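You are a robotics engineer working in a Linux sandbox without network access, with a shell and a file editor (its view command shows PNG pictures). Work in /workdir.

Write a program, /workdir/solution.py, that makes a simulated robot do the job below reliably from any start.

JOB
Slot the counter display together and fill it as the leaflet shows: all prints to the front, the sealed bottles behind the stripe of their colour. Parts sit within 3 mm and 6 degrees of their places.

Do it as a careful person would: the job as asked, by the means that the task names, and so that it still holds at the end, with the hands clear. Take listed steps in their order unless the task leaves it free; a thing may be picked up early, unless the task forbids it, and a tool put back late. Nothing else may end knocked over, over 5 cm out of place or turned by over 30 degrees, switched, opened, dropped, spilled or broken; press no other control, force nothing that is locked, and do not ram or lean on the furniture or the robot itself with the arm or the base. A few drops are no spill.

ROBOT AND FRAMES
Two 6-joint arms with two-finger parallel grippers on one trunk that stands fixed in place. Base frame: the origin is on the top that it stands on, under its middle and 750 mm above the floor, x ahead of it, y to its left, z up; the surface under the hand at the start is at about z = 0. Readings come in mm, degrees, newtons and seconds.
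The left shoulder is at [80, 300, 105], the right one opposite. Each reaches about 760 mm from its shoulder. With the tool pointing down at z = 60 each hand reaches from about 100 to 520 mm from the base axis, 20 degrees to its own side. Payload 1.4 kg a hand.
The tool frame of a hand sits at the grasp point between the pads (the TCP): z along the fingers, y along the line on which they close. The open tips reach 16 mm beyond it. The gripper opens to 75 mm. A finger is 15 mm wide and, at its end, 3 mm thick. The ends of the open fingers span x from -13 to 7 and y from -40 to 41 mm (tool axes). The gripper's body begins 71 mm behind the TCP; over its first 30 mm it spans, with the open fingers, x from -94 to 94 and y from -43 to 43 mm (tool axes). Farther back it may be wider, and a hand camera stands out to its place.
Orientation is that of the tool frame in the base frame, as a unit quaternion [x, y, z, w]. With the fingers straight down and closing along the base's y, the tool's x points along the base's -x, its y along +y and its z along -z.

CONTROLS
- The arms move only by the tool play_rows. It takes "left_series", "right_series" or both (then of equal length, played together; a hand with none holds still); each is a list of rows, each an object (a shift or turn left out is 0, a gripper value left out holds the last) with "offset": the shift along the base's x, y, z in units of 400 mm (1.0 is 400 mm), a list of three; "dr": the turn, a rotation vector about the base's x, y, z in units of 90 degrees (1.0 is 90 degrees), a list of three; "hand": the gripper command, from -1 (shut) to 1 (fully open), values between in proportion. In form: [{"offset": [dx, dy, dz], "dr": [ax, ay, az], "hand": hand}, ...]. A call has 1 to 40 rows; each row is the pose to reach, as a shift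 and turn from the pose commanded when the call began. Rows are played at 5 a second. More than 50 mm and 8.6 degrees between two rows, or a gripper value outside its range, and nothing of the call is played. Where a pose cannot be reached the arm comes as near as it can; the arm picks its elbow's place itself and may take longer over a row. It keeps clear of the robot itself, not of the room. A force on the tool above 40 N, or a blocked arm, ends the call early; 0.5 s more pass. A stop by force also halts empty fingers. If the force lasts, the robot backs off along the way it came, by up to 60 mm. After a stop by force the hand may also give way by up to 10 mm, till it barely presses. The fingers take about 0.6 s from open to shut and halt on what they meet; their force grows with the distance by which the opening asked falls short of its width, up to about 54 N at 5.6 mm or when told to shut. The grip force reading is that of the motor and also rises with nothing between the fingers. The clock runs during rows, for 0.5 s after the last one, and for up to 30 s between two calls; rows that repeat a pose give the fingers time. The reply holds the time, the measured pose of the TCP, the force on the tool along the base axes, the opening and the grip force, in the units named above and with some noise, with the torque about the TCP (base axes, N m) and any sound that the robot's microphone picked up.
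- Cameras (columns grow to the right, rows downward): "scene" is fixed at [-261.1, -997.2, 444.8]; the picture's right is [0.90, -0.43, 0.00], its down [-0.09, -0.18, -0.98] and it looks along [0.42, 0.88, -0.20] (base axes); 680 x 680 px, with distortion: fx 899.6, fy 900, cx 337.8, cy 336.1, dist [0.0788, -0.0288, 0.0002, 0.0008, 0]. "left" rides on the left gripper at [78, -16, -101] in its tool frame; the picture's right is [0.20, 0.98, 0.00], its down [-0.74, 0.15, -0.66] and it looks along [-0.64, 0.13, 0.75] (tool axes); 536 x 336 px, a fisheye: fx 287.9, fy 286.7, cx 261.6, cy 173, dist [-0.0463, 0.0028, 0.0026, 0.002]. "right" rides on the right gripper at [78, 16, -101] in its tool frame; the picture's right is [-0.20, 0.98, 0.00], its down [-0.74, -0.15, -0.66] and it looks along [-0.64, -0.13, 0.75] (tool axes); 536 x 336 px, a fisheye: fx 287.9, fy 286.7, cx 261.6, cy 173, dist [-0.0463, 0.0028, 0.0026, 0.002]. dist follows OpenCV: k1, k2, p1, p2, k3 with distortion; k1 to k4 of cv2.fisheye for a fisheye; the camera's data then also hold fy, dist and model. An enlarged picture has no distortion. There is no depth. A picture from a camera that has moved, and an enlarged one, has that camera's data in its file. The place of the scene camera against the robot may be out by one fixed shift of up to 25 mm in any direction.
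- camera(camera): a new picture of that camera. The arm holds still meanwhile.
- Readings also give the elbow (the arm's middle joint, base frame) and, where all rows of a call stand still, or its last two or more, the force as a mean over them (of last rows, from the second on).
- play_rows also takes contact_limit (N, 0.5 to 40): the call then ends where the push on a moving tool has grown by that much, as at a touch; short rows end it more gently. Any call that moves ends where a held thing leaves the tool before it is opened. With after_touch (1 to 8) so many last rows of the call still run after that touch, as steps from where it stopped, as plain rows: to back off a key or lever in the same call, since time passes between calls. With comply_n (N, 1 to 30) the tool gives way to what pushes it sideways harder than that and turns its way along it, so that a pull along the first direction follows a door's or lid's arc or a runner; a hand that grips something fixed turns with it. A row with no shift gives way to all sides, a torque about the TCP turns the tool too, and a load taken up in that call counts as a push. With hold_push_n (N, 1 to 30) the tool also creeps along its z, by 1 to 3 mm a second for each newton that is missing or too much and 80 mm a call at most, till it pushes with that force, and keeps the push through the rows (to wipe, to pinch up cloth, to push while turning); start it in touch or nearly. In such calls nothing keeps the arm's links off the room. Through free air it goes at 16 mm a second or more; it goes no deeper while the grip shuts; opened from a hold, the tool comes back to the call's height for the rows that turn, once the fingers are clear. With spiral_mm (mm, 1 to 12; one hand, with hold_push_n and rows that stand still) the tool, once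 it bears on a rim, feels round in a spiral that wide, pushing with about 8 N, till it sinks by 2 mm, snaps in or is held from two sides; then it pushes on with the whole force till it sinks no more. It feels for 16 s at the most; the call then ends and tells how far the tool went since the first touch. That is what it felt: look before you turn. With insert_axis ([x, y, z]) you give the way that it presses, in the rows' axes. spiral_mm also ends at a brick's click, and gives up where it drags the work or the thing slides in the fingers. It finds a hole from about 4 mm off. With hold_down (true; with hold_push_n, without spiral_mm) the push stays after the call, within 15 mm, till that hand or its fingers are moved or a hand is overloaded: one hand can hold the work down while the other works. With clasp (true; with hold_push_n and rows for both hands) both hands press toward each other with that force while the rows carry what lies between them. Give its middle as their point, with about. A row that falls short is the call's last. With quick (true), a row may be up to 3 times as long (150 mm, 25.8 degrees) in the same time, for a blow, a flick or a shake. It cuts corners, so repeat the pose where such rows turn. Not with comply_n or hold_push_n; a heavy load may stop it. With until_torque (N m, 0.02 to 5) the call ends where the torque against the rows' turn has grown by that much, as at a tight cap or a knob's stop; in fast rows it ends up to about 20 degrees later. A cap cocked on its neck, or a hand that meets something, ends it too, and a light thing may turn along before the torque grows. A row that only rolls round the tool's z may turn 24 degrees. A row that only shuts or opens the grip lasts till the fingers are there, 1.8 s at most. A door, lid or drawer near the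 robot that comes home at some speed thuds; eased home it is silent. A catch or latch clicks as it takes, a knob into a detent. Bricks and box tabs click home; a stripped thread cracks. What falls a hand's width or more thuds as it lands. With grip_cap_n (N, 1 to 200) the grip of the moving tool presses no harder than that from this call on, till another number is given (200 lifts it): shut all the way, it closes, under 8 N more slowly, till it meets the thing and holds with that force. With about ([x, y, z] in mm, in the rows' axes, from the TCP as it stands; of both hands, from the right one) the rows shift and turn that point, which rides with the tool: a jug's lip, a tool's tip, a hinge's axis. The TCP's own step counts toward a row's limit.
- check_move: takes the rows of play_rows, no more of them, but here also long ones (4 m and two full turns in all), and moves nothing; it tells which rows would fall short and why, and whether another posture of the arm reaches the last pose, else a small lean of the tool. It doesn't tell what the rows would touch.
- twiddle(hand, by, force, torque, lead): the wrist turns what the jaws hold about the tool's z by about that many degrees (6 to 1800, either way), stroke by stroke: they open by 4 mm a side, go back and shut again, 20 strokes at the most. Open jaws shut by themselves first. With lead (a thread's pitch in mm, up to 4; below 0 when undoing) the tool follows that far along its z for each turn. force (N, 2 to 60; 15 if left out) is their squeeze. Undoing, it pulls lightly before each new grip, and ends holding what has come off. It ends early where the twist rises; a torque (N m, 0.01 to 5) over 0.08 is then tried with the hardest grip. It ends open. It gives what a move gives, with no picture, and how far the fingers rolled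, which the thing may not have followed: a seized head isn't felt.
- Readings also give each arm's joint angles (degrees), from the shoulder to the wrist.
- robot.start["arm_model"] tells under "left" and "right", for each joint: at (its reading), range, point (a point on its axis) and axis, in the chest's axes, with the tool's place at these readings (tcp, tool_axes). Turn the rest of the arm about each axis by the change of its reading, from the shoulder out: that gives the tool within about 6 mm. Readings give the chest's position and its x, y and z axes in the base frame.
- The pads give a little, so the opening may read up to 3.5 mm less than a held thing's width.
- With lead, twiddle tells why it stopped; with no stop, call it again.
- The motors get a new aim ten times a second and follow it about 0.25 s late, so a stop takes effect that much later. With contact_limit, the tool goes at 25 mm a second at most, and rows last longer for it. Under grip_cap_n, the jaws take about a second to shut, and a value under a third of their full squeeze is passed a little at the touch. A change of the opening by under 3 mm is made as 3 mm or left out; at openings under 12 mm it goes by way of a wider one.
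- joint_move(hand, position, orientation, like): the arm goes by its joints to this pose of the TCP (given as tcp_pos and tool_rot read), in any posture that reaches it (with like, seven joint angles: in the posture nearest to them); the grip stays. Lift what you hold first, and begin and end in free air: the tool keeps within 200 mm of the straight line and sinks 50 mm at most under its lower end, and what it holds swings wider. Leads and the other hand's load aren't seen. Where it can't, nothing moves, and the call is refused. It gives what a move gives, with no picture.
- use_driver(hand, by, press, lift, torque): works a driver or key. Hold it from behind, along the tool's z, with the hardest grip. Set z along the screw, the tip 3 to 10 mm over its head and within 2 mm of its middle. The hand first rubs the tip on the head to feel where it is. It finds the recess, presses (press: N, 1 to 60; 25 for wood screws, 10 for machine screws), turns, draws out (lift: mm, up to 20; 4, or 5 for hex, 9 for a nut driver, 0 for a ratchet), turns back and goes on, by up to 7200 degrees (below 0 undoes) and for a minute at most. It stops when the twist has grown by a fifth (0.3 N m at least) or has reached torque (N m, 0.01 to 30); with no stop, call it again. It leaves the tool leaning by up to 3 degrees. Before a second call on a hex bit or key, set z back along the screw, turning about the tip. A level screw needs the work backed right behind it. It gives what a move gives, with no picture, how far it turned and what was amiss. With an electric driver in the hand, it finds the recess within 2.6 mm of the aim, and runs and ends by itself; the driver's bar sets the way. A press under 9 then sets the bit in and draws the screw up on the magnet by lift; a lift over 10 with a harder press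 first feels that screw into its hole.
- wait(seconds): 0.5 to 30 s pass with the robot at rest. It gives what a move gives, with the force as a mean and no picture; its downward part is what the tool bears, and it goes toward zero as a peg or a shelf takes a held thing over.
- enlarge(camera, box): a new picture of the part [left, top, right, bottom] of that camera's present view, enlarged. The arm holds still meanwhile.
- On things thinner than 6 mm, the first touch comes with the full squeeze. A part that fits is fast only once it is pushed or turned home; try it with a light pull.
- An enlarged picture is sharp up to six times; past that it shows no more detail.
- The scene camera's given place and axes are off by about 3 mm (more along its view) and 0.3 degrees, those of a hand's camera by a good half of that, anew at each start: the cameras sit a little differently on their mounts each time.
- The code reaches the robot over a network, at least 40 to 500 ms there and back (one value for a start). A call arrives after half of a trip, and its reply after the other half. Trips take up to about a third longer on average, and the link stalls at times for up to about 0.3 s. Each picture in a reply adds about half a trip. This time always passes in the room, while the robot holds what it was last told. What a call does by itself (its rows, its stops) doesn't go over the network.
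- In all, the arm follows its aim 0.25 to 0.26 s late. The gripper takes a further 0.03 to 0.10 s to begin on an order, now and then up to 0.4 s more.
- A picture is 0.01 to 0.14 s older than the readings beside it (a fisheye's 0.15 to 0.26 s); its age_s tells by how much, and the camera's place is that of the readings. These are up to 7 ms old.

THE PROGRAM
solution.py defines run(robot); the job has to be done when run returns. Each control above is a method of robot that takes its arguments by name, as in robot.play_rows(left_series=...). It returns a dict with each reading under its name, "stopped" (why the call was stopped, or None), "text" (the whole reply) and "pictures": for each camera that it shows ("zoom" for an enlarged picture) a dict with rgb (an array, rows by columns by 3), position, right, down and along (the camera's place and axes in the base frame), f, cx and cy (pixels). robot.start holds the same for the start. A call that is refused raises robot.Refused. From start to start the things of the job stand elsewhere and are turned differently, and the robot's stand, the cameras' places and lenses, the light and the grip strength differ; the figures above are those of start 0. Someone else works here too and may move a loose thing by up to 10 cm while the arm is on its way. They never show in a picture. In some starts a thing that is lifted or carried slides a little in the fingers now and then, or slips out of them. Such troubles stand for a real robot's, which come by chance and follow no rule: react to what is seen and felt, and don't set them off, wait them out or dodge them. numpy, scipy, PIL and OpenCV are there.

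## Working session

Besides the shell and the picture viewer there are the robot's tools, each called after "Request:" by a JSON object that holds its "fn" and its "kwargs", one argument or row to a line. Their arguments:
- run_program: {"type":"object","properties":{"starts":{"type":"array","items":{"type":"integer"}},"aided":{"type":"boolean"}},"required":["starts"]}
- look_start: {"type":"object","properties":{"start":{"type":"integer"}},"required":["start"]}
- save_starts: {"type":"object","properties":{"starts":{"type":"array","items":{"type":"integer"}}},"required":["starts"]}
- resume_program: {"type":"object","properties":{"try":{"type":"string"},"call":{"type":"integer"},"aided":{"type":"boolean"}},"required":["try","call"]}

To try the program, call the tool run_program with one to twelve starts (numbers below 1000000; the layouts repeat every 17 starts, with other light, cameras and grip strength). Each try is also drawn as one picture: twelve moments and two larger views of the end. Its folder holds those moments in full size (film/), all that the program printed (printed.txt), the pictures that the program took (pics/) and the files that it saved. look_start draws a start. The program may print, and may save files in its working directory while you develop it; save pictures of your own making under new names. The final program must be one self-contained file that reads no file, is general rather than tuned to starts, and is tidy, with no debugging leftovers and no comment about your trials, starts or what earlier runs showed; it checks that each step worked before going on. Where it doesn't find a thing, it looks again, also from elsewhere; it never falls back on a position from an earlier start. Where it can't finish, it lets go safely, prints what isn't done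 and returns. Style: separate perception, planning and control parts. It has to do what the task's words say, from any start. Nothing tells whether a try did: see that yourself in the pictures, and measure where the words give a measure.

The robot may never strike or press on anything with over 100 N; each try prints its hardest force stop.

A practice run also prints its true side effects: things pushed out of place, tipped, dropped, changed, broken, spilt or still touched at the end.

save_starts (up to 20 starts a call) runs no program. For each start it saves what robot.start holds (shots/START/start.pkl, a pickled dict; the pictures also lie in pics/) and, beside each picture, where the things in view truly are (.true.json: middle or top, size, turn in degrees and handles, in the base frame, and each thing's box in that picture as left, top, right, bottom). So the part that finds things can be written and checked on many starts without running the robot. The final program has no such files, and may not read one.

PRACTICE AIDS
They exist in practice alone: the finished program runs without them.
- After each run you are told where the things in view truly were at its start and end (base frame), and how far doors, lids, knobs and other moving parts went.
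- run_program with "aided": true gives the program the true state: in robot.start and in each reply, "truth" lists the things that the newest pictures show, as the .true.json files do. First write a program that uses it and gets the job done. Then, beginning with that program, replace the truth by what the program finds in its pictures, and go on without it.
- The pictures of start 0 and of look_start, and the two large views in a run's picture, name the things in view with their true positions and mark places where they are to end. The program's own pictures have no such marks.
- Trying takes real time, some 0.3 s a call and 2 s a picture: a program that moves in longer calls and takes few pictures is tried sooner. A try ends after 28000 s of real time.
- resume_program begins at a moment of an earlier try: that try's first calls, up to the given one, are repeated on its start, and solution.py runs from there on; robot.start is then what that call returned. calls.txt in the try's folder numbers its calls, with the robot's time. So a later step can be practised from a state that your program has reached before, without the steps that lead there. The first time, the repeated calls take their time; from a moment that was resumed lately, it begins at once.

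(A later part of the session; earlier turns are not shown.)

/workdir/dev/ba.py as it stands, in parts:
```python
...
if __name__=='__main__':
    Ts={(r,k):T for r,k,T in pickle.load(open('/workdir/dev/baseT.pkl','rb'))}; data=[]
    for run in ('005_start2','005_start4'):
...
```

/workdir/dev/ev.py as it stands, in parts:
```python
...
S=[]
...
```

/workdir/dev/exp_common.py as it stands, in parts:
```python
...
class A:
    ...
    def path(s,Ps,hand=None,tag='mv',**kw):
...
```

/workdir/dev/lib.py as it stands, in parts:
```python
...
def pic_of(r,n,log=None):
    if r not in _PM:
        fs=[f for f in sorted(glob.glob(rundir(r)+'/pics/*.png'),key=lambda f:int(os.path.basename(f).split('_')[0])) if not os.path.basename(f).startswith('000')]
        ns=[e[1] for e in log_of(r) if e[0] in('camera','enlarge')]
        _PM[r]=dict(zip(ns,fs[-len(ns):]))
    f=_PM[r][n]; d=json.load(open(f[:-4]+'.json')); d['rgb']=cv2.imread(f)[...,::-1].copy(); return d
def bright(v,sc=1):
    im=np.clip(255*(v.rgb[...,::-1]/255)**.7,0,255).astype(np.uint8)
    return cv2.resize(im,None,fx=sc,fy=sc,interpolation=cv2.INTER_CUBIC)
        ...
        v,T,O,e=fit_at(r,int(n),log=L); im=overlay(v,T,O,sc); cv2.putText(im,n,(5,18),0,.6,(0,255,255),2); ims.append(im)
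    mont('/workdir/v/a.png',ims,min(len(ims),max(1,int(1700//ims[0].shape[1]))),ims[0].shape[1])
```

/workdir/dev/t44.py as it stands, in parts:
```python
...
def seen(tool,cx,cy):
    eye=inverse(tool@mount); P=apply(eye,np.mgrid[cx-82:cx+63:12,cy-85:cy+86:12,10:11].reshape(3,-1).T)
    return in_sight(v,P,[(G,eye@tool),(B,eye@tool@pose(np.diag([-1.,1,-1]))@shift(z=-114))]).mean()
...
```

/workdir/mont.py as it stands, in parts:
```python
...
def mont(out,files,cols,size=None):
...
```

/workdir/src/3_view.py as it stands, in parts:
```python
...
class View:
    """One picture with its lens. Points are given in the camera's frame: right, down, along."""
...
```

```bash
cd /workdir && cat dev/t31.py; cat > dev/t57.py <<'E'
# jumps of held things in the read tool frame, between calls, while in free air
import sys,glob,pickle,numpy as np
from scipy.spatial.transform import Rotation as R
for d in sorted(sum([glob.glob('/workdir/runs/'+p+'*') for p in sys.argv[1:]],[])):
    try: L=pickle.load(open(d+'/log.pkl','rb'))
    except Exception: continue
    out=[]; carries=0
    for side in ('left','right'):
        held=None; prev=None; truth={}
        for name,n,kw,rep in L:
            if name!='play_rows' or 'truth' not in rep: continue
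            p=np.array(rep[side+'_tcp_pos']); M=R.from_quat(rep[side+'_tool_rot']).as_matrix()
            if 'grip_cap_n' in kw and side+'_series' in kw and rep[side+'_opening']>.3:
                c=[t for t in rep['truth'] if 'centre' in t and t.get('yaw') is not None]
                if not c: continue
                def dist(t):
                    c=np.array(t['centre']); return np.linalg.norm((c-p)[:2])
                want='spray' if rep[side+'_opening']>15 else ''
                c=[t for t in c if (want in t['name']) and (want or 'spray' not in t['name']) and 'base' not in t['name'] and 'rack' not in t['name']]
                if side=='right': c=[t for t in c if 'sign' in t['name']]
                if not c: continue
                held=min(c,key=dist); prev=(M.T@(np.array(held['centre'])-p),held['tilt'],n,p); n0=n; carries+=1; continue
            if held is None: continue
            if side+'_series' in kw and any('hand' in r and r['hand']>-.99 for r in kw[side+'_series']): held=None; continue
            c=[t for t in rep['truth'] if t['name']==held['name']]
            if not c: continue
            t=min(c,key=lambda t:np.linalg.norm(M.T@(np.array(t['centre'])-p)-prev[0]))
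            now=M.T@(np.array(t['centre'])-p); dd=now-prev[0]
            if n-n0<=5 and side=='left' or side=='right' and n-n0<400:
              if abs(dd[2])>4.5 or abs(dd[0])>9 and n-n0>0: out.append('%s@%d(+%d) dz%.0f dx%.0f t%d>%d'%(''.join(w[0] for w in held['name'].split()),n,n-n0,dd[2],dd[0],prev[1],t['tilt']))
            prev=(now,t['tilt'],n,p)
    print(d.split('/')[-1],carries,'|','; '.join(out))
E
python3 dev/t57.py 01 02 2>&1 | cut -c1-400
```

```text
# in-hand estimate against truth
from lib import *
K=kit()
NAMES={'left side board':'sloped side','right side board':'sloped side','long divider':'long div','left short divider':'short div','right short divider':'short div','front board':'front board','sign':'sign','price ticket':'ticket'}
def truths(L):
    return {e[1]:e[3]['truth'] for e in L if e[0]!='fit' and 'truth' in e[3]}
def base_true(TR):
    for n in sorted(TR):
        for t in TR[n]:
            if t['name']=='display base': return flat_pose(*(np.array(t['centre'][:2])+10*np.array([np.cos(np.radians(t['yaw']+90)),np.sin(np.radians(t['yaw']+90))])),t['yaw']+90)
def miss(TR,B,n,name,rel):
    bottle='bottle' in name
    c=apply(B@rel,(0,0,60.2 if bottle else K[name].height/2))
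    ts=[t for t in TR[n] if (name.split()[0]+' spray' if bottle else NAMES[name]) in t['name']]
    if not ts: return None
    t=min(ts,key=lambda t:np.linalg.norm(t['centre']-c)); return c-t['centre']
if __name__=='__main__':
  for d in sorted(glob.glob('/workdir/runs/%s_start*'%sys.argv[1]),key=lambda d:int(d.split('start')[-1])):
    r=os.path.basename(d); L=log_of(r); TR=truths(L); B=base_true(TR); rows={}; k=0; last=None
    for e in L:
        if e[0]!='fit' or e[2]['after'][0]['name']!='base' or e[2]['after'][-1]['carrier'] not in ('camera','gripper'): continue
        a=e[2]['after']; m=miss(TR,B,e[1],a[-1]['name'],inverse(a[0]['pose'])@a[-1]['pose'])
        if a[-1]['name']!=last: k+=1; last=a[-1]['name']
        if m is not None: rows.setdefault((k,last),[]).append(m)
    print(r[4:],' '.join('%s(%.1f %.1f %.1f)'%(''.join(w[0] for w in n.split()),*np.median(v[:6],0)) for (k,n),v in rows.items()))
010_start1 0 | 
010_start3 0 | 
011_start0 0 | 
011_start2 0 | 
012_start0 0 | 
012_start2 0 | 
013_start0 0 | 
013_start1 0 | 
013_start3 0 | 
013_start4 0 | 
014_start0 3 | 
014_start1 3 | 
014_start8 3 | 
015_start15 0 | 
015_start5 0 | 
015_start8 0 | 
016_start1 0 | 
017_start1 0 | 
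018_start1 1 | 
019_start1 0 | 
020_start1 1 | 
021_start0 14 | ssb@45(+2) dz-5 dx8 t0>0; ssb@71(+2) dz-5 dx10 t0>1; sd@153(+2) dz-5 dx10 t0>0; sd@196(+2) dz-5 dx11 t0>1; srs@282(+2) dz-5 dx1 t0>5; srs@370(+2) dz-5 dx7 t0>8; sms@400(+2) dz-5 dx6 t1>7
021_start10 15 | tsb@58(+2) dz2 dx-14 t1>1; tsb@435(+379) dz-4 dx27 t1>2
021_start11 14 | ssb@45(+2) dz1 dx-10 t0>0; ssb@72(+2) dz3 dx-12 t0>1; ld@104(+2) dz-1 dx-10 t0>1; sd@144(+2) dz1 dx-13 t1>0; sd@185(+2) dz1 dx-15 t0>0; sfb@233(+2) dz-0 dx-10 t1>1; sls@340(+2) dz-1 dx11 t1>7; tsb@33(+2) dz2 dx-10 t1>2
021_start12 0 | 
021_start2 13 | 
021_start3 14 | 
021_start4 12 | sls@363(+2) dz1 dx-9 t1>2
021_start5 14 | tsb@385(+356) dz-1 dx16 t2>1
021_start6 14 | 
021_start7 15 | sfb@480(+4) dz5 dx2 t0>1
021_start8 14 | sd@227(+2) dz1 dx-9 t0>1; sfb@287(+2) dz6 dx-4 t0>0; srs@419(+2) dz-1 dx10 t0>11; sls@472(+1) dz19 dx3 t1>1; tsb@31(+2) dz3 dx-11 t1>2
021_start9 14 | ssb@74(+2) dz-6 dx11 t0>0; sd@127(+2) dz-4 dx12 t0>0; sd@177(+2) dz-1 dx17 t0>4; srs@363(+2) dz-5 dx8 t1>6
022_start2 1 | 
023_start2 0 | 
024_start2 1 | 
025_start1 7 | tsb@31(+2) dz3 dx-9 t1>1
025_start13 14 | tsb@415(+385) dz5 dx-12 t2>2
025_start14 14 | ssb@42(+3) dz-5 dx10 t2>0; ssb@71(+3) dz-5 dx14 t5>1; sd@147(+3) dz-5 dx14 t0>1; sd@188(+3) dz-5 dx17 t0>0; srs@270(+2) dz-5 dx8 t1>5; srs@367(+2) dz-6 dx3 t0>7; sms@400(+2) dz-5 dx7 t1>7
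025_start15 14 | 
025_start16 15 | 
025_start17 14 | ssb@45(+3) dz-5 dx9 t1>0; ssb@72(+3) dz-5 dx11 t3>1; sd@134(+3) dz-4 dx11 t0>1; sd@184(+3) dz-5 dx13 t0>0; srs@596(+2) dz-5 dx7 t1>7; sms@628(+2) dz-5 dx6 t1>6
025_start24 14 | 
025_start25 14 | tsb@32(+2) dz3 dx-11 t1>2
025_start27 14 | tsb@415(+385) dz-4 dx26 t4>6
025_start28 14 | sd@132(+3) dz2 dx-10 t0>1; sd@212(+3) dz1 dx-13 t0>0; sls@461(+2) dz1 dx13 t1>11; tsb@31(+2) dz1 dx-10 t1>2
025_start29 14 | tsb@31(+2) dz2 dx-9 t1>2
026_start34 15 | ssb@44(+3) dz-5 dx8 t2>1; ssb@76(+3) dz-4 dx12 t4>1; sd@133(+3) dz-5 dx11 t0>1; sd@188(+3) dz-5 dx13 t0>0; srs@265(+1) dz22 dx6 t0>0; sms@298(+2) dz-5 dx6 t1>4; srs@372(+2) dz-5 dx8 t0>5
026_start35 14 | sfb@199(+3) dz5 dx-1 t1>1; tsb@31(+2) dz2 dx-10 t1>1
026_start36 14 | 
026_start37 14 | 
026_start38 14 | tsb@424(+395) dz6 dx-9 t2>2
026_start39 14 | 
026_start40 14 | 
026_start41 14 | sms@283(+1) dz19 dx4 t0>1
026_start42 14 | srs@249(+2) dz-1 dx10 t0>8; tsb@33(+2) dz2 dx-9 t1>2; tsb@430(+399) dz-3 dx21 t2>2
026_start43 14 | ssb@46(+3) dz-5 dx9 t1>0; ssb@74(+3) dz-4 dx12 t4>1; sd@144(+3) dz-4 dx12 t0>1; sd@194(+3) dz-3 dx15 t0>0; srs@364(+2) dz-5 dx7 t1>7
026_start44 14 | tsb@33(+2) dz4 dx-14 t1>2; tsb@428(+397) dz-3 dx26 t1>2
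026_start45 12 | sd@134(+3) dz0 dx-10 t0>1; sd@180(+3) dz1 dx-13 t0>1; sls@320(+2) dz0 dx12 t1>7; sms@391(+2) dz137 dx17 t2>90; tsb@31(+2) dz2 dx-10 t1>2
```

View /workdir/runs/026_start45/film.png

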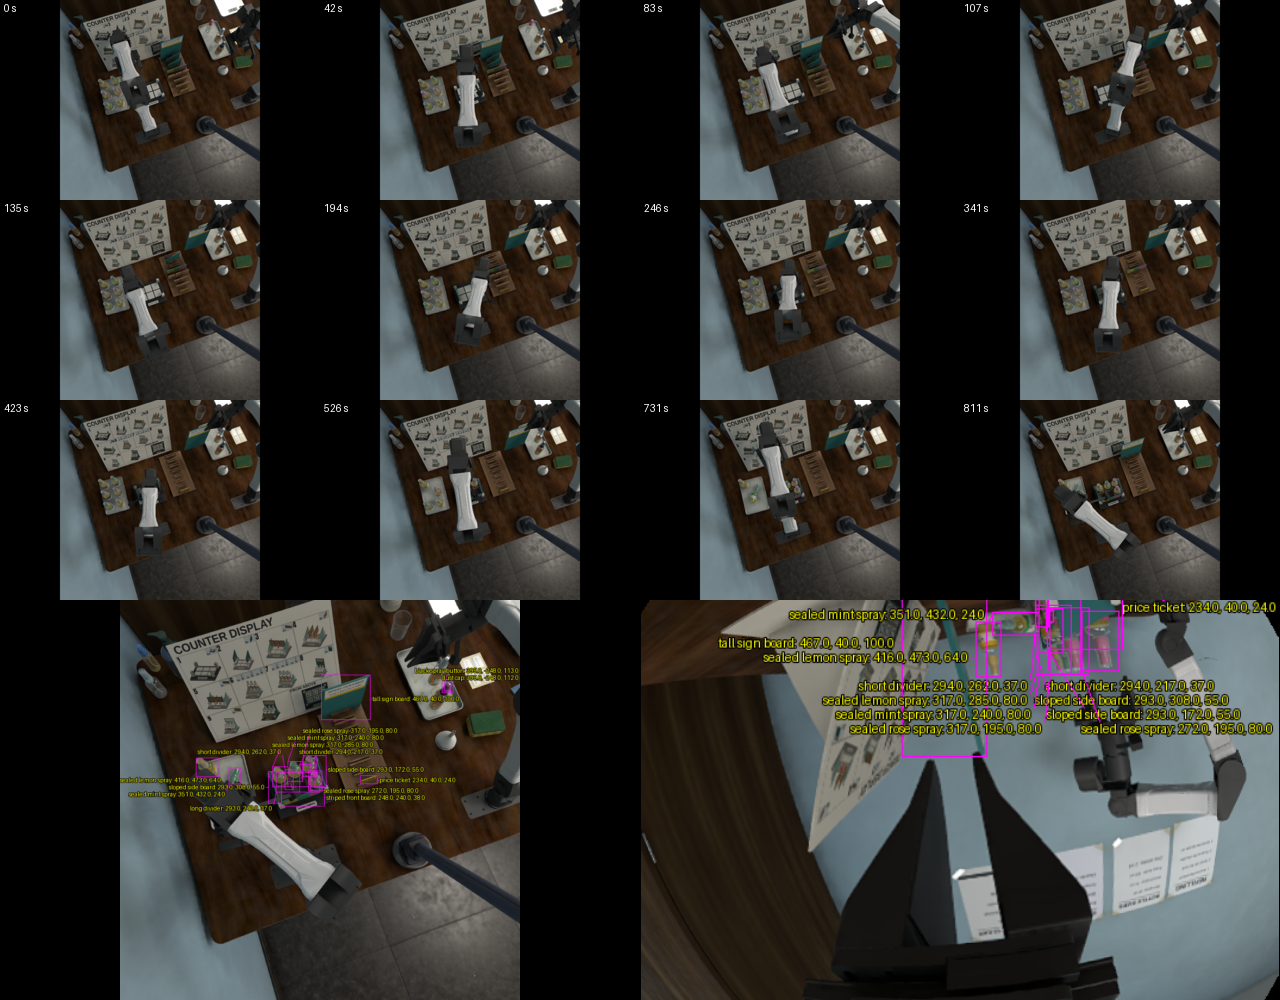

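```bash
cd /workdir && cat > dev/t58.py <<'E'
# things that moved far from both hands
import sys,glob,pickle,numpy as np
for d in sorted(sum([glob.glob('/workdir/runs/'+p+'*') for p in sys.argv[1:]],[])):
    try: L=pickle.load(open(d+'/log.pkl','rb'))
    except Exception: continue
    out=[]; seen={}; hands=[]
    for name,n,kw,rep in L:
        if name=='fit' or 'truth' not in rep: continue
        if 'left_tcp_pos' in rep: hands=[np.array(rep[s+'_tcp_pos']) for s in('left','right')]
        for t in rep['truth']:
            if 'centre' not in t: continue
            c=np.array(t['centre']); old=seen.setdefault(t['name'],[])
            if not any(np.linalg.norm(c-o)<6 for o in old):
                far=min(np.linalg.norm((c-h)[:2]) for h in hands)>75
                if old and far and n>3 and len(old)>=(2 if ('spray' in t['name'] and 'sealed' in t['name']) or 'short' in t['name'] or 'sloped' in t['name'] else 1): out.append('%s@%d %s t%s'%(t['name'],n,c.tolist(),t.get('tilt')))
                old.append(c)
    if out: print(d.split('/')[-1],'|','; '.join(out[:6]))
E
python3 dev/t58.py 01 02 2>&1 | cut -c1-500; python3 - <<'E'
import pickle
L=pickle.load(open('/workdir/runs/026_start45/log.pkl','rb'))
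s=L[0][3]; print(s['arm_model']['left']['range']); print([ (t['name'],t.get('centre'),t.get('size')) for t in s['truth']])
E
```

```text
014_start0 | sealed lemon spray@68 [306.0, 276.0, 80.0] t0; short divider@72 [300.0, 32.0, 33.0] t3; sealed rose spray@72 [482.0, 323.0, 20.0] t90; sealed rose spray@73 [501.0, 349.0, 20.0] t90
014_start8 | short divider@66 [301.0, 30.0, 33.0] t0; sealed lemon spray@68 [412.0, 231.0, 20.0] t93; sealed lemon spray@69 [503.0, 235.0, 20.0] t90; sealed lemon spray@70 [533.0, 229.0, 20.0] t90
021_start0 | dust cap@33 [472.0, -277.0, 112.0] t0
021_start12 | tall sign board@25 [475.0, 59.0, 100.0] t3; tall sign board@28 [475.0, 71.0, 100.0] t3; tall sign board@30 [469.0, 71.0, 101.0] t1
021_start2 | sprayer@37 [395.0, -198.0, 56.0] t0; dust cap@67 [472.0, -227.0, 112.0] t0; sprayer@69 [472.0, -227.0, 56.0] t0; spray bottle@164 [472.0, -227.0, 48.0] t0; sealed lemon spray@786 [313.0, 341.0, 80.0] t0; sealed rose spray@841 [479.0, 222.0, 20.0] t90
021_start3 | dust cap@140 [472.0, -277.0, 112.0] t0
021_start4 | dust cap@31 [472.0, -227.0, 112.0] t0
021_start5 | sprayer@36 [395.0, -248.0, 56.0] t0; sprayer@61 [472.0, -277.0, 56.0] t0; dust cap@67 [472.0, -277.0, 112.0] t0; spray bottle@150 [472.0, -277.0, 48.0] t0
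021_start6 | dust cap@32 [472.0, -277.0, 112.0] t0
021_start7 | dust cap@21 [472.0, -277.0, 112.0] t0; sealed rose spray@826 [318.0, 194.0, 80.0] t0
021_start8 | dust cap@81 [472.0, -277.0, 112.0] t0
023_start2 | dust cap@430 [472.0, -227.0, 112.0] t0
025_start1 | dust cap@32 [472.0, -277.0, 112.0] t0; price ticket@392 [228.0, 40.0, 24.0] t1
025_start13 | dust cap@32 [472.0, -277.0, 112.0] t0
025_start14 | dust cap@103 [472.0, -277.0, 112.0] t0
025_start15 | sprayer@36 [395.0, -248.0, 56.0] t0; sprayer@62 [472.0, -277.0, 56.0] t0; dust cap@70 [472.0, -277.0, 112.0] t0; spray bottle@369 [472.0, -277.0, 48.0] t0
025_start16 | dust cap@44 [472.0, -277.0, 112.0] t0
025_start17 | dust cap@61 [472.0, -277.0, 112.0] t0
025_start24 | sprayer@33 [552.0, -245.0, 54.0] t0; sprayer@43 [472.0, -277.0, 56.0] t0; dust cap@75 [472.0, -277.0, 112.0] t0; spray bottle@313 [472.0, -277.0, 48.0] t0
025_start25 | dust cap@32 [472.0, -277.0, 112.0] t0
025_start27 | dust cap@86 [472.0, -277.0, 112.0] t0
025_start29 | dust cap@71 [472.0, -277.0, 112.0] t0
026_start34 | dust cap@34 [472.0, -277.0, 112.0] t0
026_start35 | dust cap@31 [472.0, -277.0, 112.0] t0
026_start37 | dust cap@33 [472.0, -277.0, 112.0] t0
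026_start38 | dust cap@84 [472.0, -227.0, 112.0] t0
026_start39 | sprayer@34 [552.0, -245.0, 54.0] t0; sprayer@39 [395.0, -248.0, 56.0] t0; dust cap@76 [472.0, -277.0, 112.0] t0
026_start40 | dust cap@34 [472.0, -277.0, 112.0] t0
026_start41 | dust cap@21 [472.0, -277.0, 112.0] t0; sprayer@472 [472.0, -277.0, 56.0] t0
026_start42 | sprayer@39 [472.0, -277.0, 56.0] t0; sprayer@43 [395.0, -248.0, 56.0] t0; dust cap@62 [472.0, -277.0, 112.0] t0; spray bottle@127 [472.0, -277.0, 48.0] t0
026_start43 | dust cap@45 [472.0, -277.0, 112.0] t0
026_start45 | sealed mint spray@391 [351.0, 432.0, 24.0] t90
[[-148.0, 173.0], [-88.0, 118.0], [0.0, 0.0], [2.0, 175.0], [-88.0, 88.0], [2.0, 178.0], [-118.0, 118.0]]
[('price ticket', [234.0, 40.0, 24.0], [50.0, 2.0, 32.0]), ('short divider', [266.0, 40.0, 33.0], [86.0, 3.0, 50.0]), ('short divider', [300.0, 40.0, 33.0], [86.0, 3.0, 50.0]), ('long divider', [335.0, 40.0, 33.0], [131.0, 3.0, 50.0]), ('striped front board', [369.0, 40.0, 34.0], [129.0, 4.0, 52.0]), ('sloped side board', [403.0, 40.0, 51.0], [84.0, 4.0, 85.0]), ('sloped side board', [437.0, 40.0, 51.0], [84.0, 4.0, 85.0]), ('tall sign board', [474.0, 40.0, 101.0], [129.0, 4.0, 185.0]), ('sealed lemon spray', [416.0, 473.0, 64.0], [39.0, 39.0, 120.0]), ('sealed mint spray', [284.0, 481.0, 64.0], [39.0, 39.0, 120.0]), ('sealed rose spray', [345.0, 411.0, 64.0], [39.0, 39.0, 120.0]), ('sealed lemon spray', [280.0, 416.0, 64.0], [39.0, 39.0, 120.0]), ('sealed mint spray', [411.0, 407.0, 64.0], [39.0, 39.0, 120.0]), ('sealed rose spray', [350.0, 477.0, 64.0], [39.0, 39.0, 120.0]), ('dust cap', [395.0, -248.0, 112.0], [20.0, 20.0, 28.0]), ('black spray button', [395.0, -248.0, 113.0], None)]
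```

```bash
cd /workdir && cat > /tmp/a.py <<'E'
import sys; sys.path.insert(0,'/workdir/dev')
from lib import *
r='026_start45'
ims=[]
for n in (393,395,397,399,407,409,411,413):
    v=View(pic_of(r,n)); im=bright(v,1); im=cv2.resize(im,(int(im.shape[1]*500/im.shape[0]),500)); im=cv2.copyMakeBorder(im,0,0,0,800-im.shape[1],0); cv2.putText(im,str(n),(5,18),0,.6,(0,255,255),2); ims.append(im)
mont('/workdir/v/a.png',ims,2,800)
E
python3 /tmp/a.py
```

```text
(no output)
```

View /workdir/v/a.png

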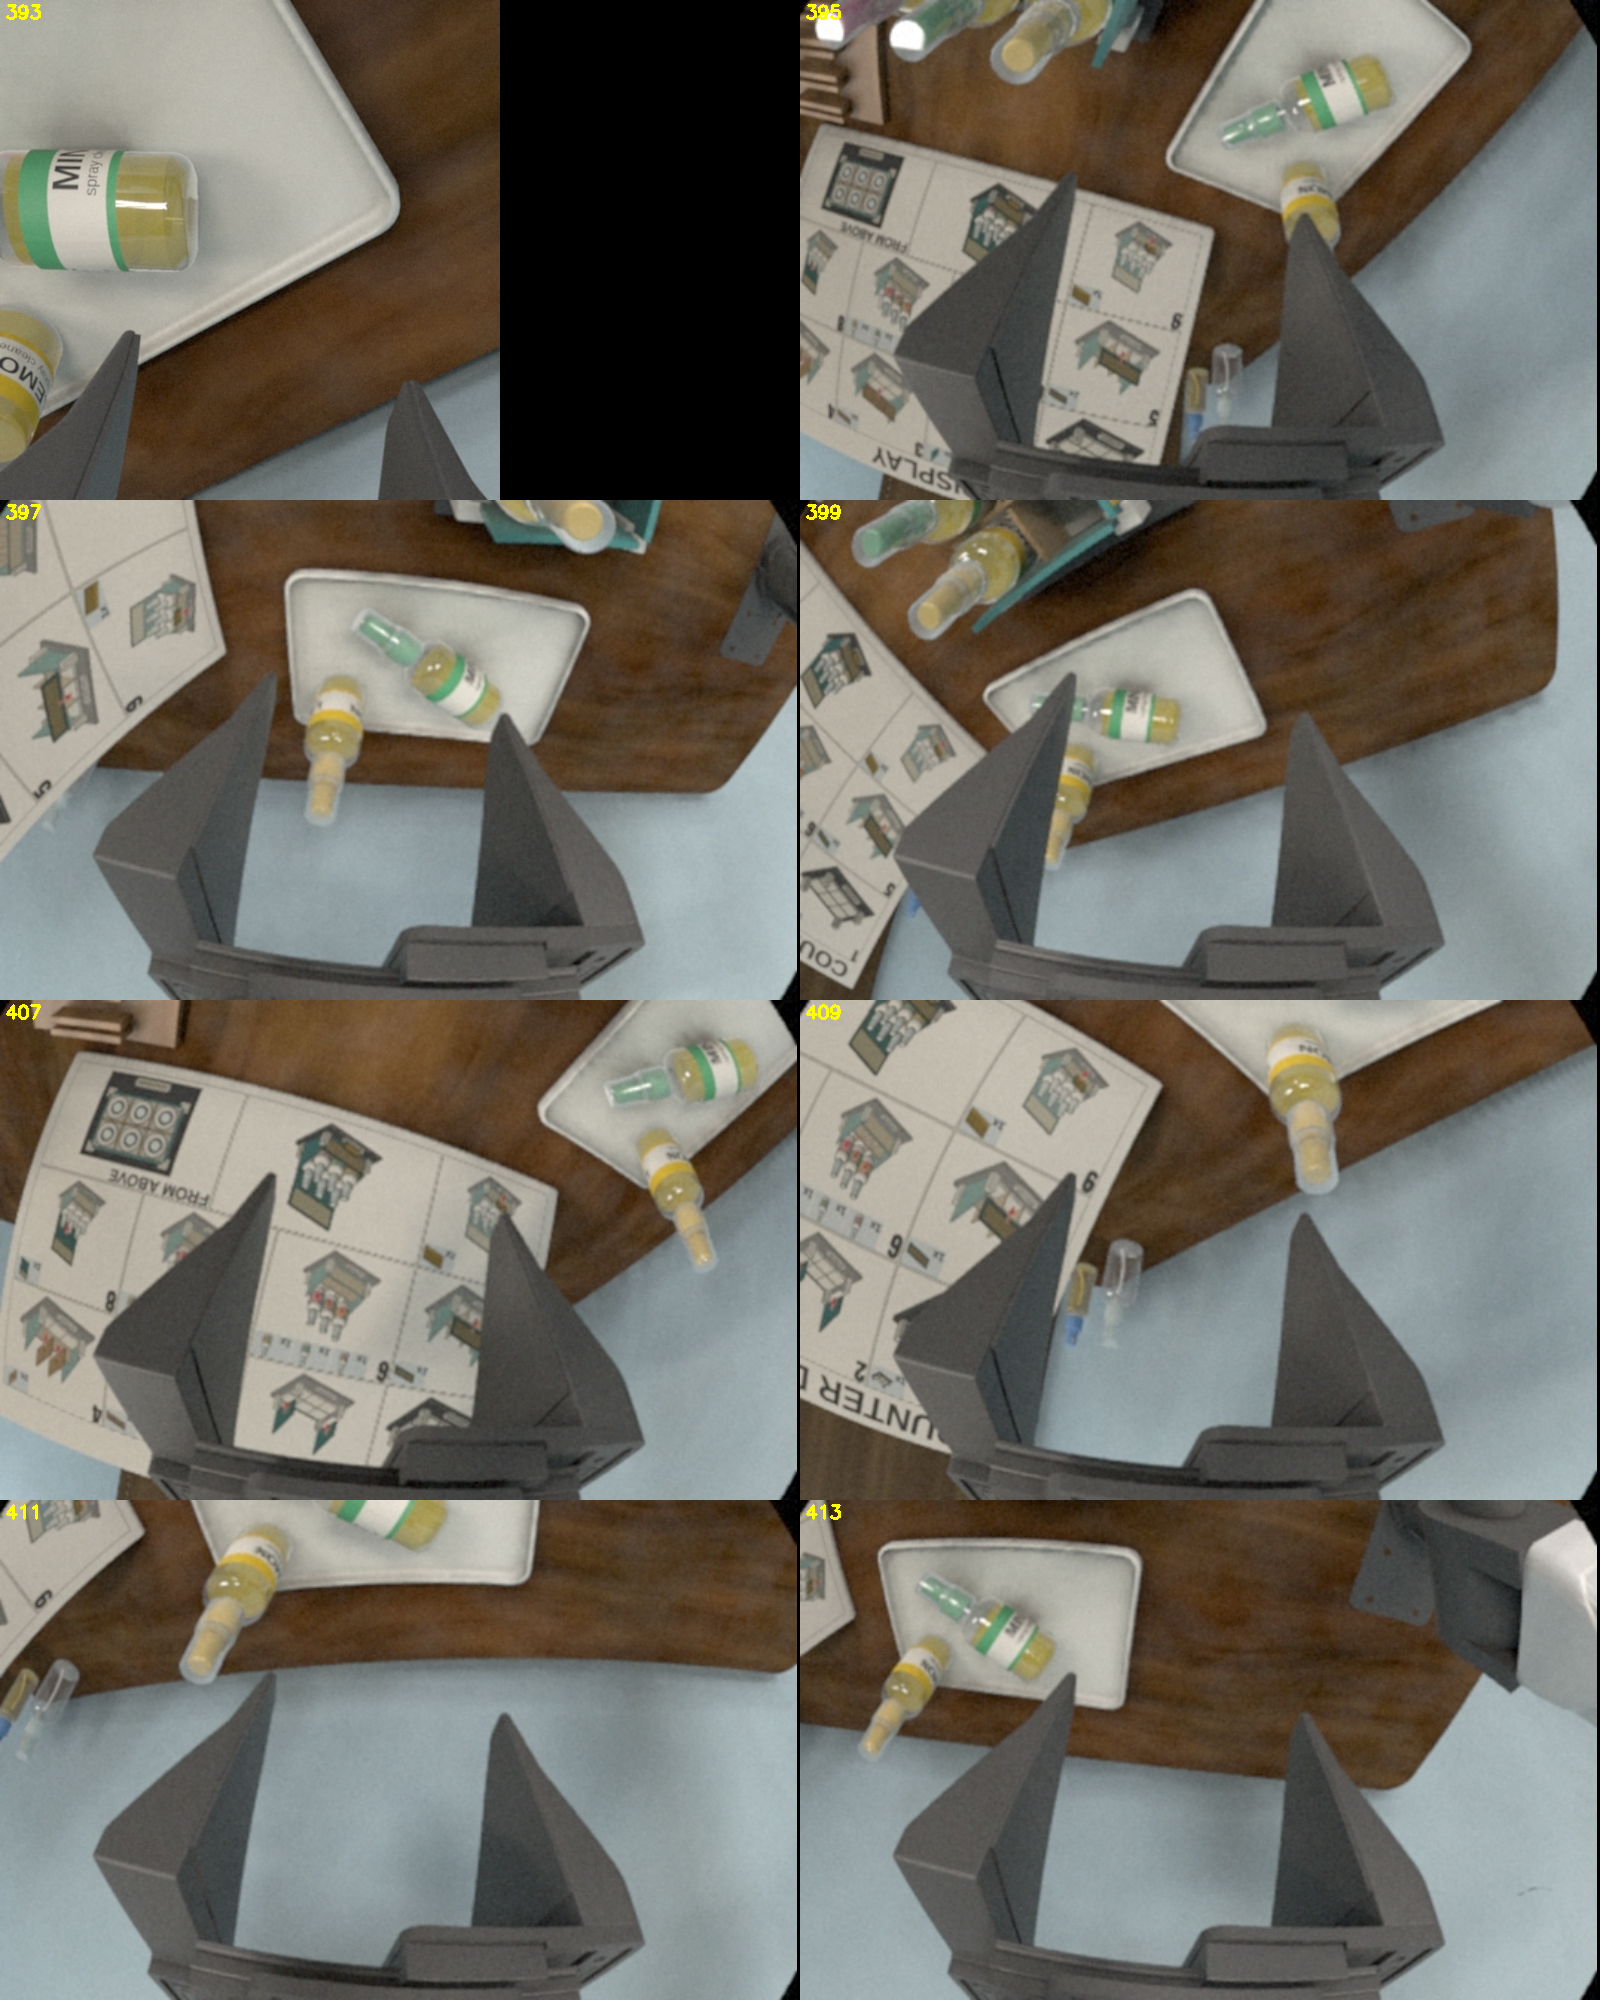

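```bash
cd /workdir && cat > dev/end.py <<'E'
# last true pose of each part in an aided run, against its place
import sys,glob,pickle,numpy as np
for d in sorted(glob.glob('/workdir/runs/'+sys.argv[1]+'*')):
    L=pickle.load(open(d+'/log.pkl','rb')); S=[]
    for name,n,kw,rep in L:
        if name=='fit': continue
        for t in rep.get('truth',[]):
            if 'centre' in t and t.get('yaw') is not None: S.append((n,t))
    def last(nm,p,r=15):
        c=[t for n,t in S if nm in t['name'] and np.linalg.norm(np.array(t['centre'])-p)<r]
        return c[-1] if c else None
    y0=290 if int(d.split('start')[-1])%17 in (2,4) else 240
    out=[]
    for nm,p,yaw in [('sloped',(293,68,54.5),0),('sloped',(293,-68,54.5),0),('long',(293,0,37),-90),('short',(293,22.5,37),0),('short',(293,-22.5,37),0),('front',(247.5,0,38),-90)]+[(k,(x,y,80),0) for x in(315.4,270.5) for k,y in(('rose',-45),('mint',0),('lemon',45))]+[('sign',(338.5,0,104.5),-90),('ticket',(222,0,28),-90)]:
        p=np.array(p)+(0,y0,0); t=last(nm,p)
        if t is None: out.append(nm+' MISSING'); continue
        e=np.linalg.norm(t['centre']-p); a=abs((t['yaw']-yaw+90)%180-90)
        if e>2.2 or a>3 or t['tilt']>3 or nm=='ticket': out.append('%s %.1fmm y%g t%g'%(nm,e,a,t['tilt']))
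    print(d.split('/')[-1],'; '.join(out))
E
python3 dev/end.py 026; python3 dev/end.py 025; for s in 38 37 43; do grep -A200 "STEP 16" runs/026_start$s/trace.txt | grep "LEAN" | tr '\n' ' '; n=$(grep "STEP 16" runs/026_start$s/trace.txt | head -1 | sed 's/.*call \([0-9]*\).*/\1/'); echo; python3 dev/ev.py 026_start$s $((n-3)) 999 ticket | cut -c1-100; done
```

```text
026_start34 rose 2.4mm y45 t0; lemon 2.7mm y1 t0; ticket 1.4mm y0 t3
026_start35 lemon 2.5mm y1 t0; ticket 1.0mm y0 t3
026_start36 lemon 2.4mm y1 t0; ticket 1.0mm y0 t0
026_start37 rose 2.7mm y0 t0; ticket 1.4mm y0 t3
026_start38 ticket 1.4mm y0 t3
026_start39 rose 2.7mm y0 t0; lemon 2.7mm y1 t0; ticket 1.0mm y0 t4
026_start40 ticket 1.4mm y0 t5
026_start41 ticket 1.4mm y0 t2
026_start42 ticket 1.0mm y0 t4
026_start43 ticket 1.0mm y0 t3
026_start44 lemon 2.5mm y0 t0; ticket 1.4mm y0 t5
026_start45 mint MISSING; lemon MISSING; sign MISSING; ticket MISSING
025_start1 long 14.1mm y0 t38; short 14.2mm y1 t15; short MISSING; front 10.7mm y4 t11; rose MISSING; mint MISSING; lemon MISSING; rose MISSING; mint MISSING; lemon MISSING; sign MISSING; ticket MISSING
025_start13 ticket 1.0mm y0 t3
025_start14 ticket 1.0mm y0 t3
025_start15 ticket 1.0mm y0 t3
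025_start16 ticket 1.0mm y0 t5
025_start17 mint 2.4mm y1 t0; lemon 2.4mm y0 t0; ticket 1.0mm y0 t0
025_start24 ticket 1.0mm y0 t2
025_start25 ticket 1.4mm y0 t3
025_start27 ticket 1.4mm y0 t2
025_start28 mint 2.5mm y0 t0; ticket 1.0mm y0 t3
025_start29 mint 3.1mm y0 t0; ticket 1.0mm y0 t3
  LEAN 9.5   LEAN 8.0   LEAN 7.5   LEAN -5.5   LEAN 8.5   LEAN 8.5   LEAN -8.0   LEAN -5.0 
501 play open 12.9 | pt0 220,290,28 y-90 t10
509 play open 3.8 | pt0 222,290,28 y-90 t4
510 play open 19.8 | pt0 220,290,28 y-90 t10
515 play open 3.8 | pt0 222,290,28 y-90 t2
516 play open 19.8 | pt0 220,290,28 y-90 t10
522 play open 3.4 | pt0 222,290,28 y-90 t0
523 play open 19.8 | pt0 223,290,28 y-90 t2
529 play open 4.9 | pt0 220,290,28 y-90 t8
530 play open 20.1 | pt0 220,290,28 y-90 t10
535 play open 4.2 | pt0 222,290,28 y-90 t2
536 play open 20.1 | pt0 220,290,28 y-90 t10
542 play open 4.6 | pt0 223,290,28 y-90 t4
543 play open 19.8 | pt0 224,290,28 y-90 t7
548 play open 5.3 | pt0 222,290,28 y-90 t1
549 play open 20.1 | pt0 223,291,28 y-90 t3
  LEAN 9.5   LEAN -11.0   LEAN -12.0   LEAN 8.5   LEAN -4.5 
522 play open 13.0 | pt0 220,241,28 y-90 t10
530 play open 3.7 | pt0 223,241,28 y-90 t5
531 play open 19.8 | pt0 224,241,28 y-90 t10
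537 play open 3.7 | pt0 222,241,28 y-90 t1
538 play open 19.5 | pt0 224,241,28 y-90 t10
544 play open 3.4 | pt0 221,241,28 y-90 t7
545 play open 20.1 | pt0 220,241,28 y-90 t10
549 play open 4.7 | pt0 223,241,28 y-90 t2
550 play open 20.5 | pt0 223,241,28 y-90 t3
  LEAN 9.0   LEAN -7.0   LEAN 8.5   LEAN -4.5 
538 play open 0.9 | pt0 221,240,29 y-90 t5
539 play open 13.0 | pt0 220,240,28 y-90 t10
546 play open 4.0 | pt0 223,240,28 y-90 t4
547 play open 19.8 | pt0 223,240,28 y-90 t5
553 play open 3.7 | pt0 221,240,28 y-90 t5
554 play open 19.8 | pt0 220,240,28 y-90 t10
560 play open 3.5 | pt0 223,240,28 y-90 t2
561 play open 19.6 | pt0 223,240,28 y-90 t3
```

```bash
cd /workdir && cat > dev/t59.py <<'E'
import sys,glob,pickle,numpy as np
A=[]
for d in sorted(sum([glob.glob('/workdir/runs/'+p+'*') for p in sys.argv[1:]],[])):
    L=pickle.load(open(d+'/log.pkl','rb')); S=[]
    for name,n,kw,rep in L:
        if name=='fit': continue
        for t in rep.get('truth',[]):
            if 'centre' in t and t.get('yaw') is not None: S.append((n,t))
    def last(nm,p,r=8):
        c=[t for n,t in S if nm in t['name'] and np.linalg.norm(np.array(t['centre'])-p)<r]
        return c[-1] if c else None
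    y0=290 if int(d.split('start')[-1])%17 in (2,4) else 240
    row=[]
    for nm,p in [(k,(x,y,80)) for x in(315.4,270.4) for k,y in(('rose',-45),('mint',0),('lemon',45))]:
        p=np.array(p)+(0,y0,0); t=last(nm,p)
        row.append((t['centre']-p)[:2] if t else (np.nan,)*2)
    A.append(row); b=[t for n,t in S if t['name']=='display base']; s=last('sign',(338.5,y0,104.5)); f=last('front',(247.5,y0,38)); l=last('long',(293,y0,37))
    print(d.split('/')[-1],' '.join('(%4.1f %2.0f)'%tuple(a) for a in row),b[-1]['centre'] if b else '',s and s['centre'][0],f and f['centre'][0],l and (l['centre'][0],l['tilt']))
print(np.nanmean(A,0).round(1).tolist(),np.nanstd(A,0).round(1).tolist())
E
python3 dev/t59.py 025 026; python3 - <<'E'
import json,glob
f=glob.glob('/workdir/start0/pics/*true*')+glob.glob('/workdir/shots/0/pics/*left*true*'); print(f)
d=json.load(open(f[0])); print(str(d)[:2500])
E
```

```text
025_start1 ( nan nan) ( nan nan) ( nan nan) ( nan nan) ( nan nan) ( nan nan) [283.0, 240.0, 26.0] None None (292.0, 0)
025_start13 (-0.4 -1) (-0.4  0) (-1.4 -1) (-0.4  0) (-0.4 -1) (-0.4 -1) [283.0, 240.0, 26.0] 338.0 248.0 (293.0, 0)
025_start14 (-0.4  0) ( 0.6 -1) (-1.4  0) (-0.4  0) ( 0.6  0) (-0.4  0) [283.0, 240.0, 26.0] 339.0 248.0 (293.0, 0)
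025_start15 ( 0.6  0) ( 0.6  0) ( 0.6  0) ( 0.6  0) ( 0.6  0) ( 1.6  0) [283.0, 240.0, 26.0] 339.0 248.0 (294.0, 0)
025_start16 ( 0.6 -1) (-0.4 -1) (-1.4 -1) (-0.4  1) ( 1.6 -1) ( 0.6  0) [283.0, 240.0, 26.0] 338.0 248.0 (293.0, 0)
025_start17 (-0.4  0) (-1.4 -2) (-2.4  0) (-1.4  0) (-1.4 -1) (-0.4  0) [283.0, 240.0, 26.0] 337.0 248.0 (292.0, 2)
025_start24 (-0.4  1) (-1.4  0) ( 0.6  0) (-0.4  0) ( 0.6  1) (-0.4  0) [283.0, 240.0, 26.0] 339.0 248.0 (293.0, 0)
025_start25 ( 0.6  0) ( 0.6 -2) (-0.4 -1) ( 0.6  1) ( 0.6  0) ( 0.6  0) [283.0, 240.0, 26.0] 337.0 248.0 (293.0, 0)
025_start27 (-0.4  0) ( 0.6 -1) (-0.4  0) (-0.4 -1) (-1.4  1) (-0.4  1) [283.0, 240.0, 26.0] 337.0 248.0 (293.0, 0)
025_start28 (-0.4 -1) (-0.4 -1) ( 0.6 -1) (-0.4 -1) (-1.4  2) ( 0.6  0) [283.0, 240.0, 26.0] 337.0 248.0 (293.0, 0)
025_start29 (-0.4 -1) (-2.4 -2) (-1.4  0) ( 0.6  1) (-0.4  0) ( 0.6  1) [283.0, 240.0, 26.0] 339.0 247.0 (292.0, 1)
026_start34 (-1.4  2) (-0.4  0) ( 0.6  2) ( 0.6  0) ( 1.6  0) ( 2.6  1) [283.0, 240.0, 26.0] 338.0 248.0 (293.0, 0)
026_start35 ( 0.6  0) ( 0.6 -2) ( 0.6  1) ( 1.6  0) ( 0.6  0) ( 2.6  0) [283.0, 240.0, 26.0] 340.0 248.0 (294.0, 1)
026_start36 ( 0.6  0) (-0.4  0) (-1.4 -2) ( 1.6  0) ( 1.6  0) ( 1.6  0) [283.0, 290.0, 26.0] 340.0 247.0 (293.0, 0)
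026_start37 ( 1.6 -1) (-0.4 -1) ( 0.6  1) ( 2.6 -1) (-1.4  0) ( 1.6  1) [283.0, 240.0, 26.0] 339.0 248.0 (293.0, 0)
026_start38 (-0.4  1) (-1.4  0) ( 0.6 -1) ( 0.6 -1) (-0.4  0) ( 1.6  0) [283.0, 290.0, 26.0] 338.0 248.0 (293.0, 0)
026_start39 ( 0.6  1) (-0.4  0) ( 0.6 -1) ( 2.6  1) ( 0.6  1) ( 2.6  1) [283.0, 240.0, 26.0] 339.0 248.0 (294.0, 0)
026_start40 ( 0.6 -1) ( 0.6  0) (-1.4  0) ( 0.6  0) ( 1.6  0) ( 0.6  0) [283.0, 240.0, 26.0] 339.0 248.0 (293.0, 0)
026_start41 ( 0.6  0) (-0.4  0) (-1.4  0) ( 0.6  1) (-0.4 -1) ( 1.6 -1) [283.0, 240.0, 26.0] 338.0 247.0 (293.0, 0)
026_start42 ( 0.6 -1) ( 0.6 -1) ( 0.6  0) ( 0.6  0) ( 0.6  0) ( 1.6  0) [283.0, 240.0, 26.0] 339.0 248.0 (293.0, 0)
026_start43 ( 1.6  0) ( 1.6  0) ( 1.6 -1) ( 1.6  0) ( 0.6  0) ( 0.6  0) [283.0, 240.0, 26.0] 338.0 247.0 (294.0, 0)
026_start44 ( 0.6  1) ( 0.6 -1) ( 0.6  1) ( 0.6  1) ( 0.6  0) ( 2.6  0) [283.0, 240.0, 26.0] 340.0 248.0 (294.0, 0)
026_start45 ( 1.6  0) ( 1.6  0) ( 1.6  0) ( 1.6  0) ( nan nan) ( nan nan) [283.0, 240.0, 26.0] None 248.0 (293.0, 0)
[[0.3, -0.0], [-0.1, -0.7], [-0.2, -0.2], [0.6, 0.1], [0.2, 0.0], [1.0, 0.1]] [[0.8, 0.8], [1.0, 0.8], [1.1, 0.9], [1.0, 0.7], [1.0, 0.7], [1.0, 0.6]]
['/workdir/shots/0/pics/000_left.true.json']
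{'time_s': 0.0, 'things': [{'name': 'short divider', 'centre': [266.0, 40.0, 33.0], 'size': [86.0, 3.0, 50.0], 'yaw': -90.0, 'tilt': 3, 'foot_top_z': [8.0, 58.0], 'box': [10, -85, 45, -56]}, {'name': 'short divider', 'centre': [300.0, 40.0, 33.0], 'size': [86.0, 3.0, 50.0], 'yaw': -90.0, 'tilt': 3, 'foot_top_z': [8.0, 58.0], 'box': [-14, -62, 49, -7]}, {'name': 'long divider', 'centre': [335.0, 40.0, 33.0], 'size': [131.0, 3.0, 50.0], 'yaw': -90.0, 'tilt': 0, 'foot_top_z': [8.0, 58.0], 'box': [-31, -36, 66, 38]}, {'name': 'striped front board', 'centre': [369.0, 40.0, 34.0], 'size': [129.0, 4.0, 52.0], 'yaw': -90.0, 'tilt': 0, 'foot_top_z': [8.0, 60.0], 'box': [-41, -1, 65, 81]}, {'name': 'sloped side board', 'centre': [403.0, 40.0, 51.0], 'size': [84.0, 4.0, 85.0], 'yaw': -90.0, 'tilt': 0, 'foot_top_z': [8.0, 93.0], 'box': [-46, 47, 47, 110]}, {'name': 'sloped side board', 'centre': [437.0, 40.0, 51.0], 'size': [84.0, 4.0, 85.0], 'yaw': -90.0, 'tilt': 0, 'foot_top_z': [8.0, 93.0], 'box': [-44, 80, 51, 139]}, {'name': 'tall sign board', 'centre': [474.0, 40.0, 101.0], 'size': [129.0, 4.0, 185.0], 'yaw': -90.0, 'tilt': 2, 'foot_top_z': [8.0, 193.0], 'box': [-49, 114, 86, 319]}, {'name': 'sealed lemon spray', 'centre': [402.0, 499.0, 64.0], 'size': [39.0, 39.0, 120.0], 'yaw': 8.0, 'tilt': 0, 'foot_top_z': [4.0, 125.0], 'box': [443, 109, 524, 233]}, {'name': 'sealed mint spray', 'centre': [271.0, 480.0, 64.0], 'size': [39.0, 39.0, 120.0], 'yaw': 58.0, 'tilt': 0, 'foot_top_z': [4.0, 125.0], 'box': [468, -36, 561, 66]}, {'name': 'sealed rose spray', 'centre': [346.0, 425.0, 64.0], 'size': [39.0, 39.0, 120.0], 'yaw': 108.0, 'tilt': 0, 'foot_top_z': [4.0, 125.0], 'box': [405, 28, 525, 155]}, {'name': 'sealed lemon spray', 'centre': [281.0, 415.0, 64.0], 'size': [39.0, 39.0, 120.0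], 'yaw': 158.0, 'tilt': 0, 'foot_top_z': [4.0, 125.0], 'box': [406, -64, 561, 63]}, {'name': 'sealed mint spray', 'centre': [411.0, 434.0, 64.0], 'size': [39.0, 39.0, 120.0], 'yaw': -152.0, 'tilt': 0, 'foot_top_z': [4.0, 125.0], 'box': [389, 99, 473, 234]}, {'name': 'sealed rose spray', 'centre': [337.0, 490.0, 64.0], 'size': [39.0, 39.0, 120.0], 'yaw': -102.0, 'tilt': 0, 'foot_top_z': [4.0, 125.0], 'box': [471, 48, 570, 163]}, {'name': 'dust cap', 'centre': [395.0, -248.0, 112.0], 'size': [20.0, 20.0, 28.0], 'yaw': 40.0, 'tilt': 0, 'foot_top_z': [98.0, 126.0]}, {'name': 'black spray button', 'centre': [395.0, -248.0, 113.0], 'handles': [[395.0, -248.0, 122.0]], 'moves': 'slides', 'axis'
```

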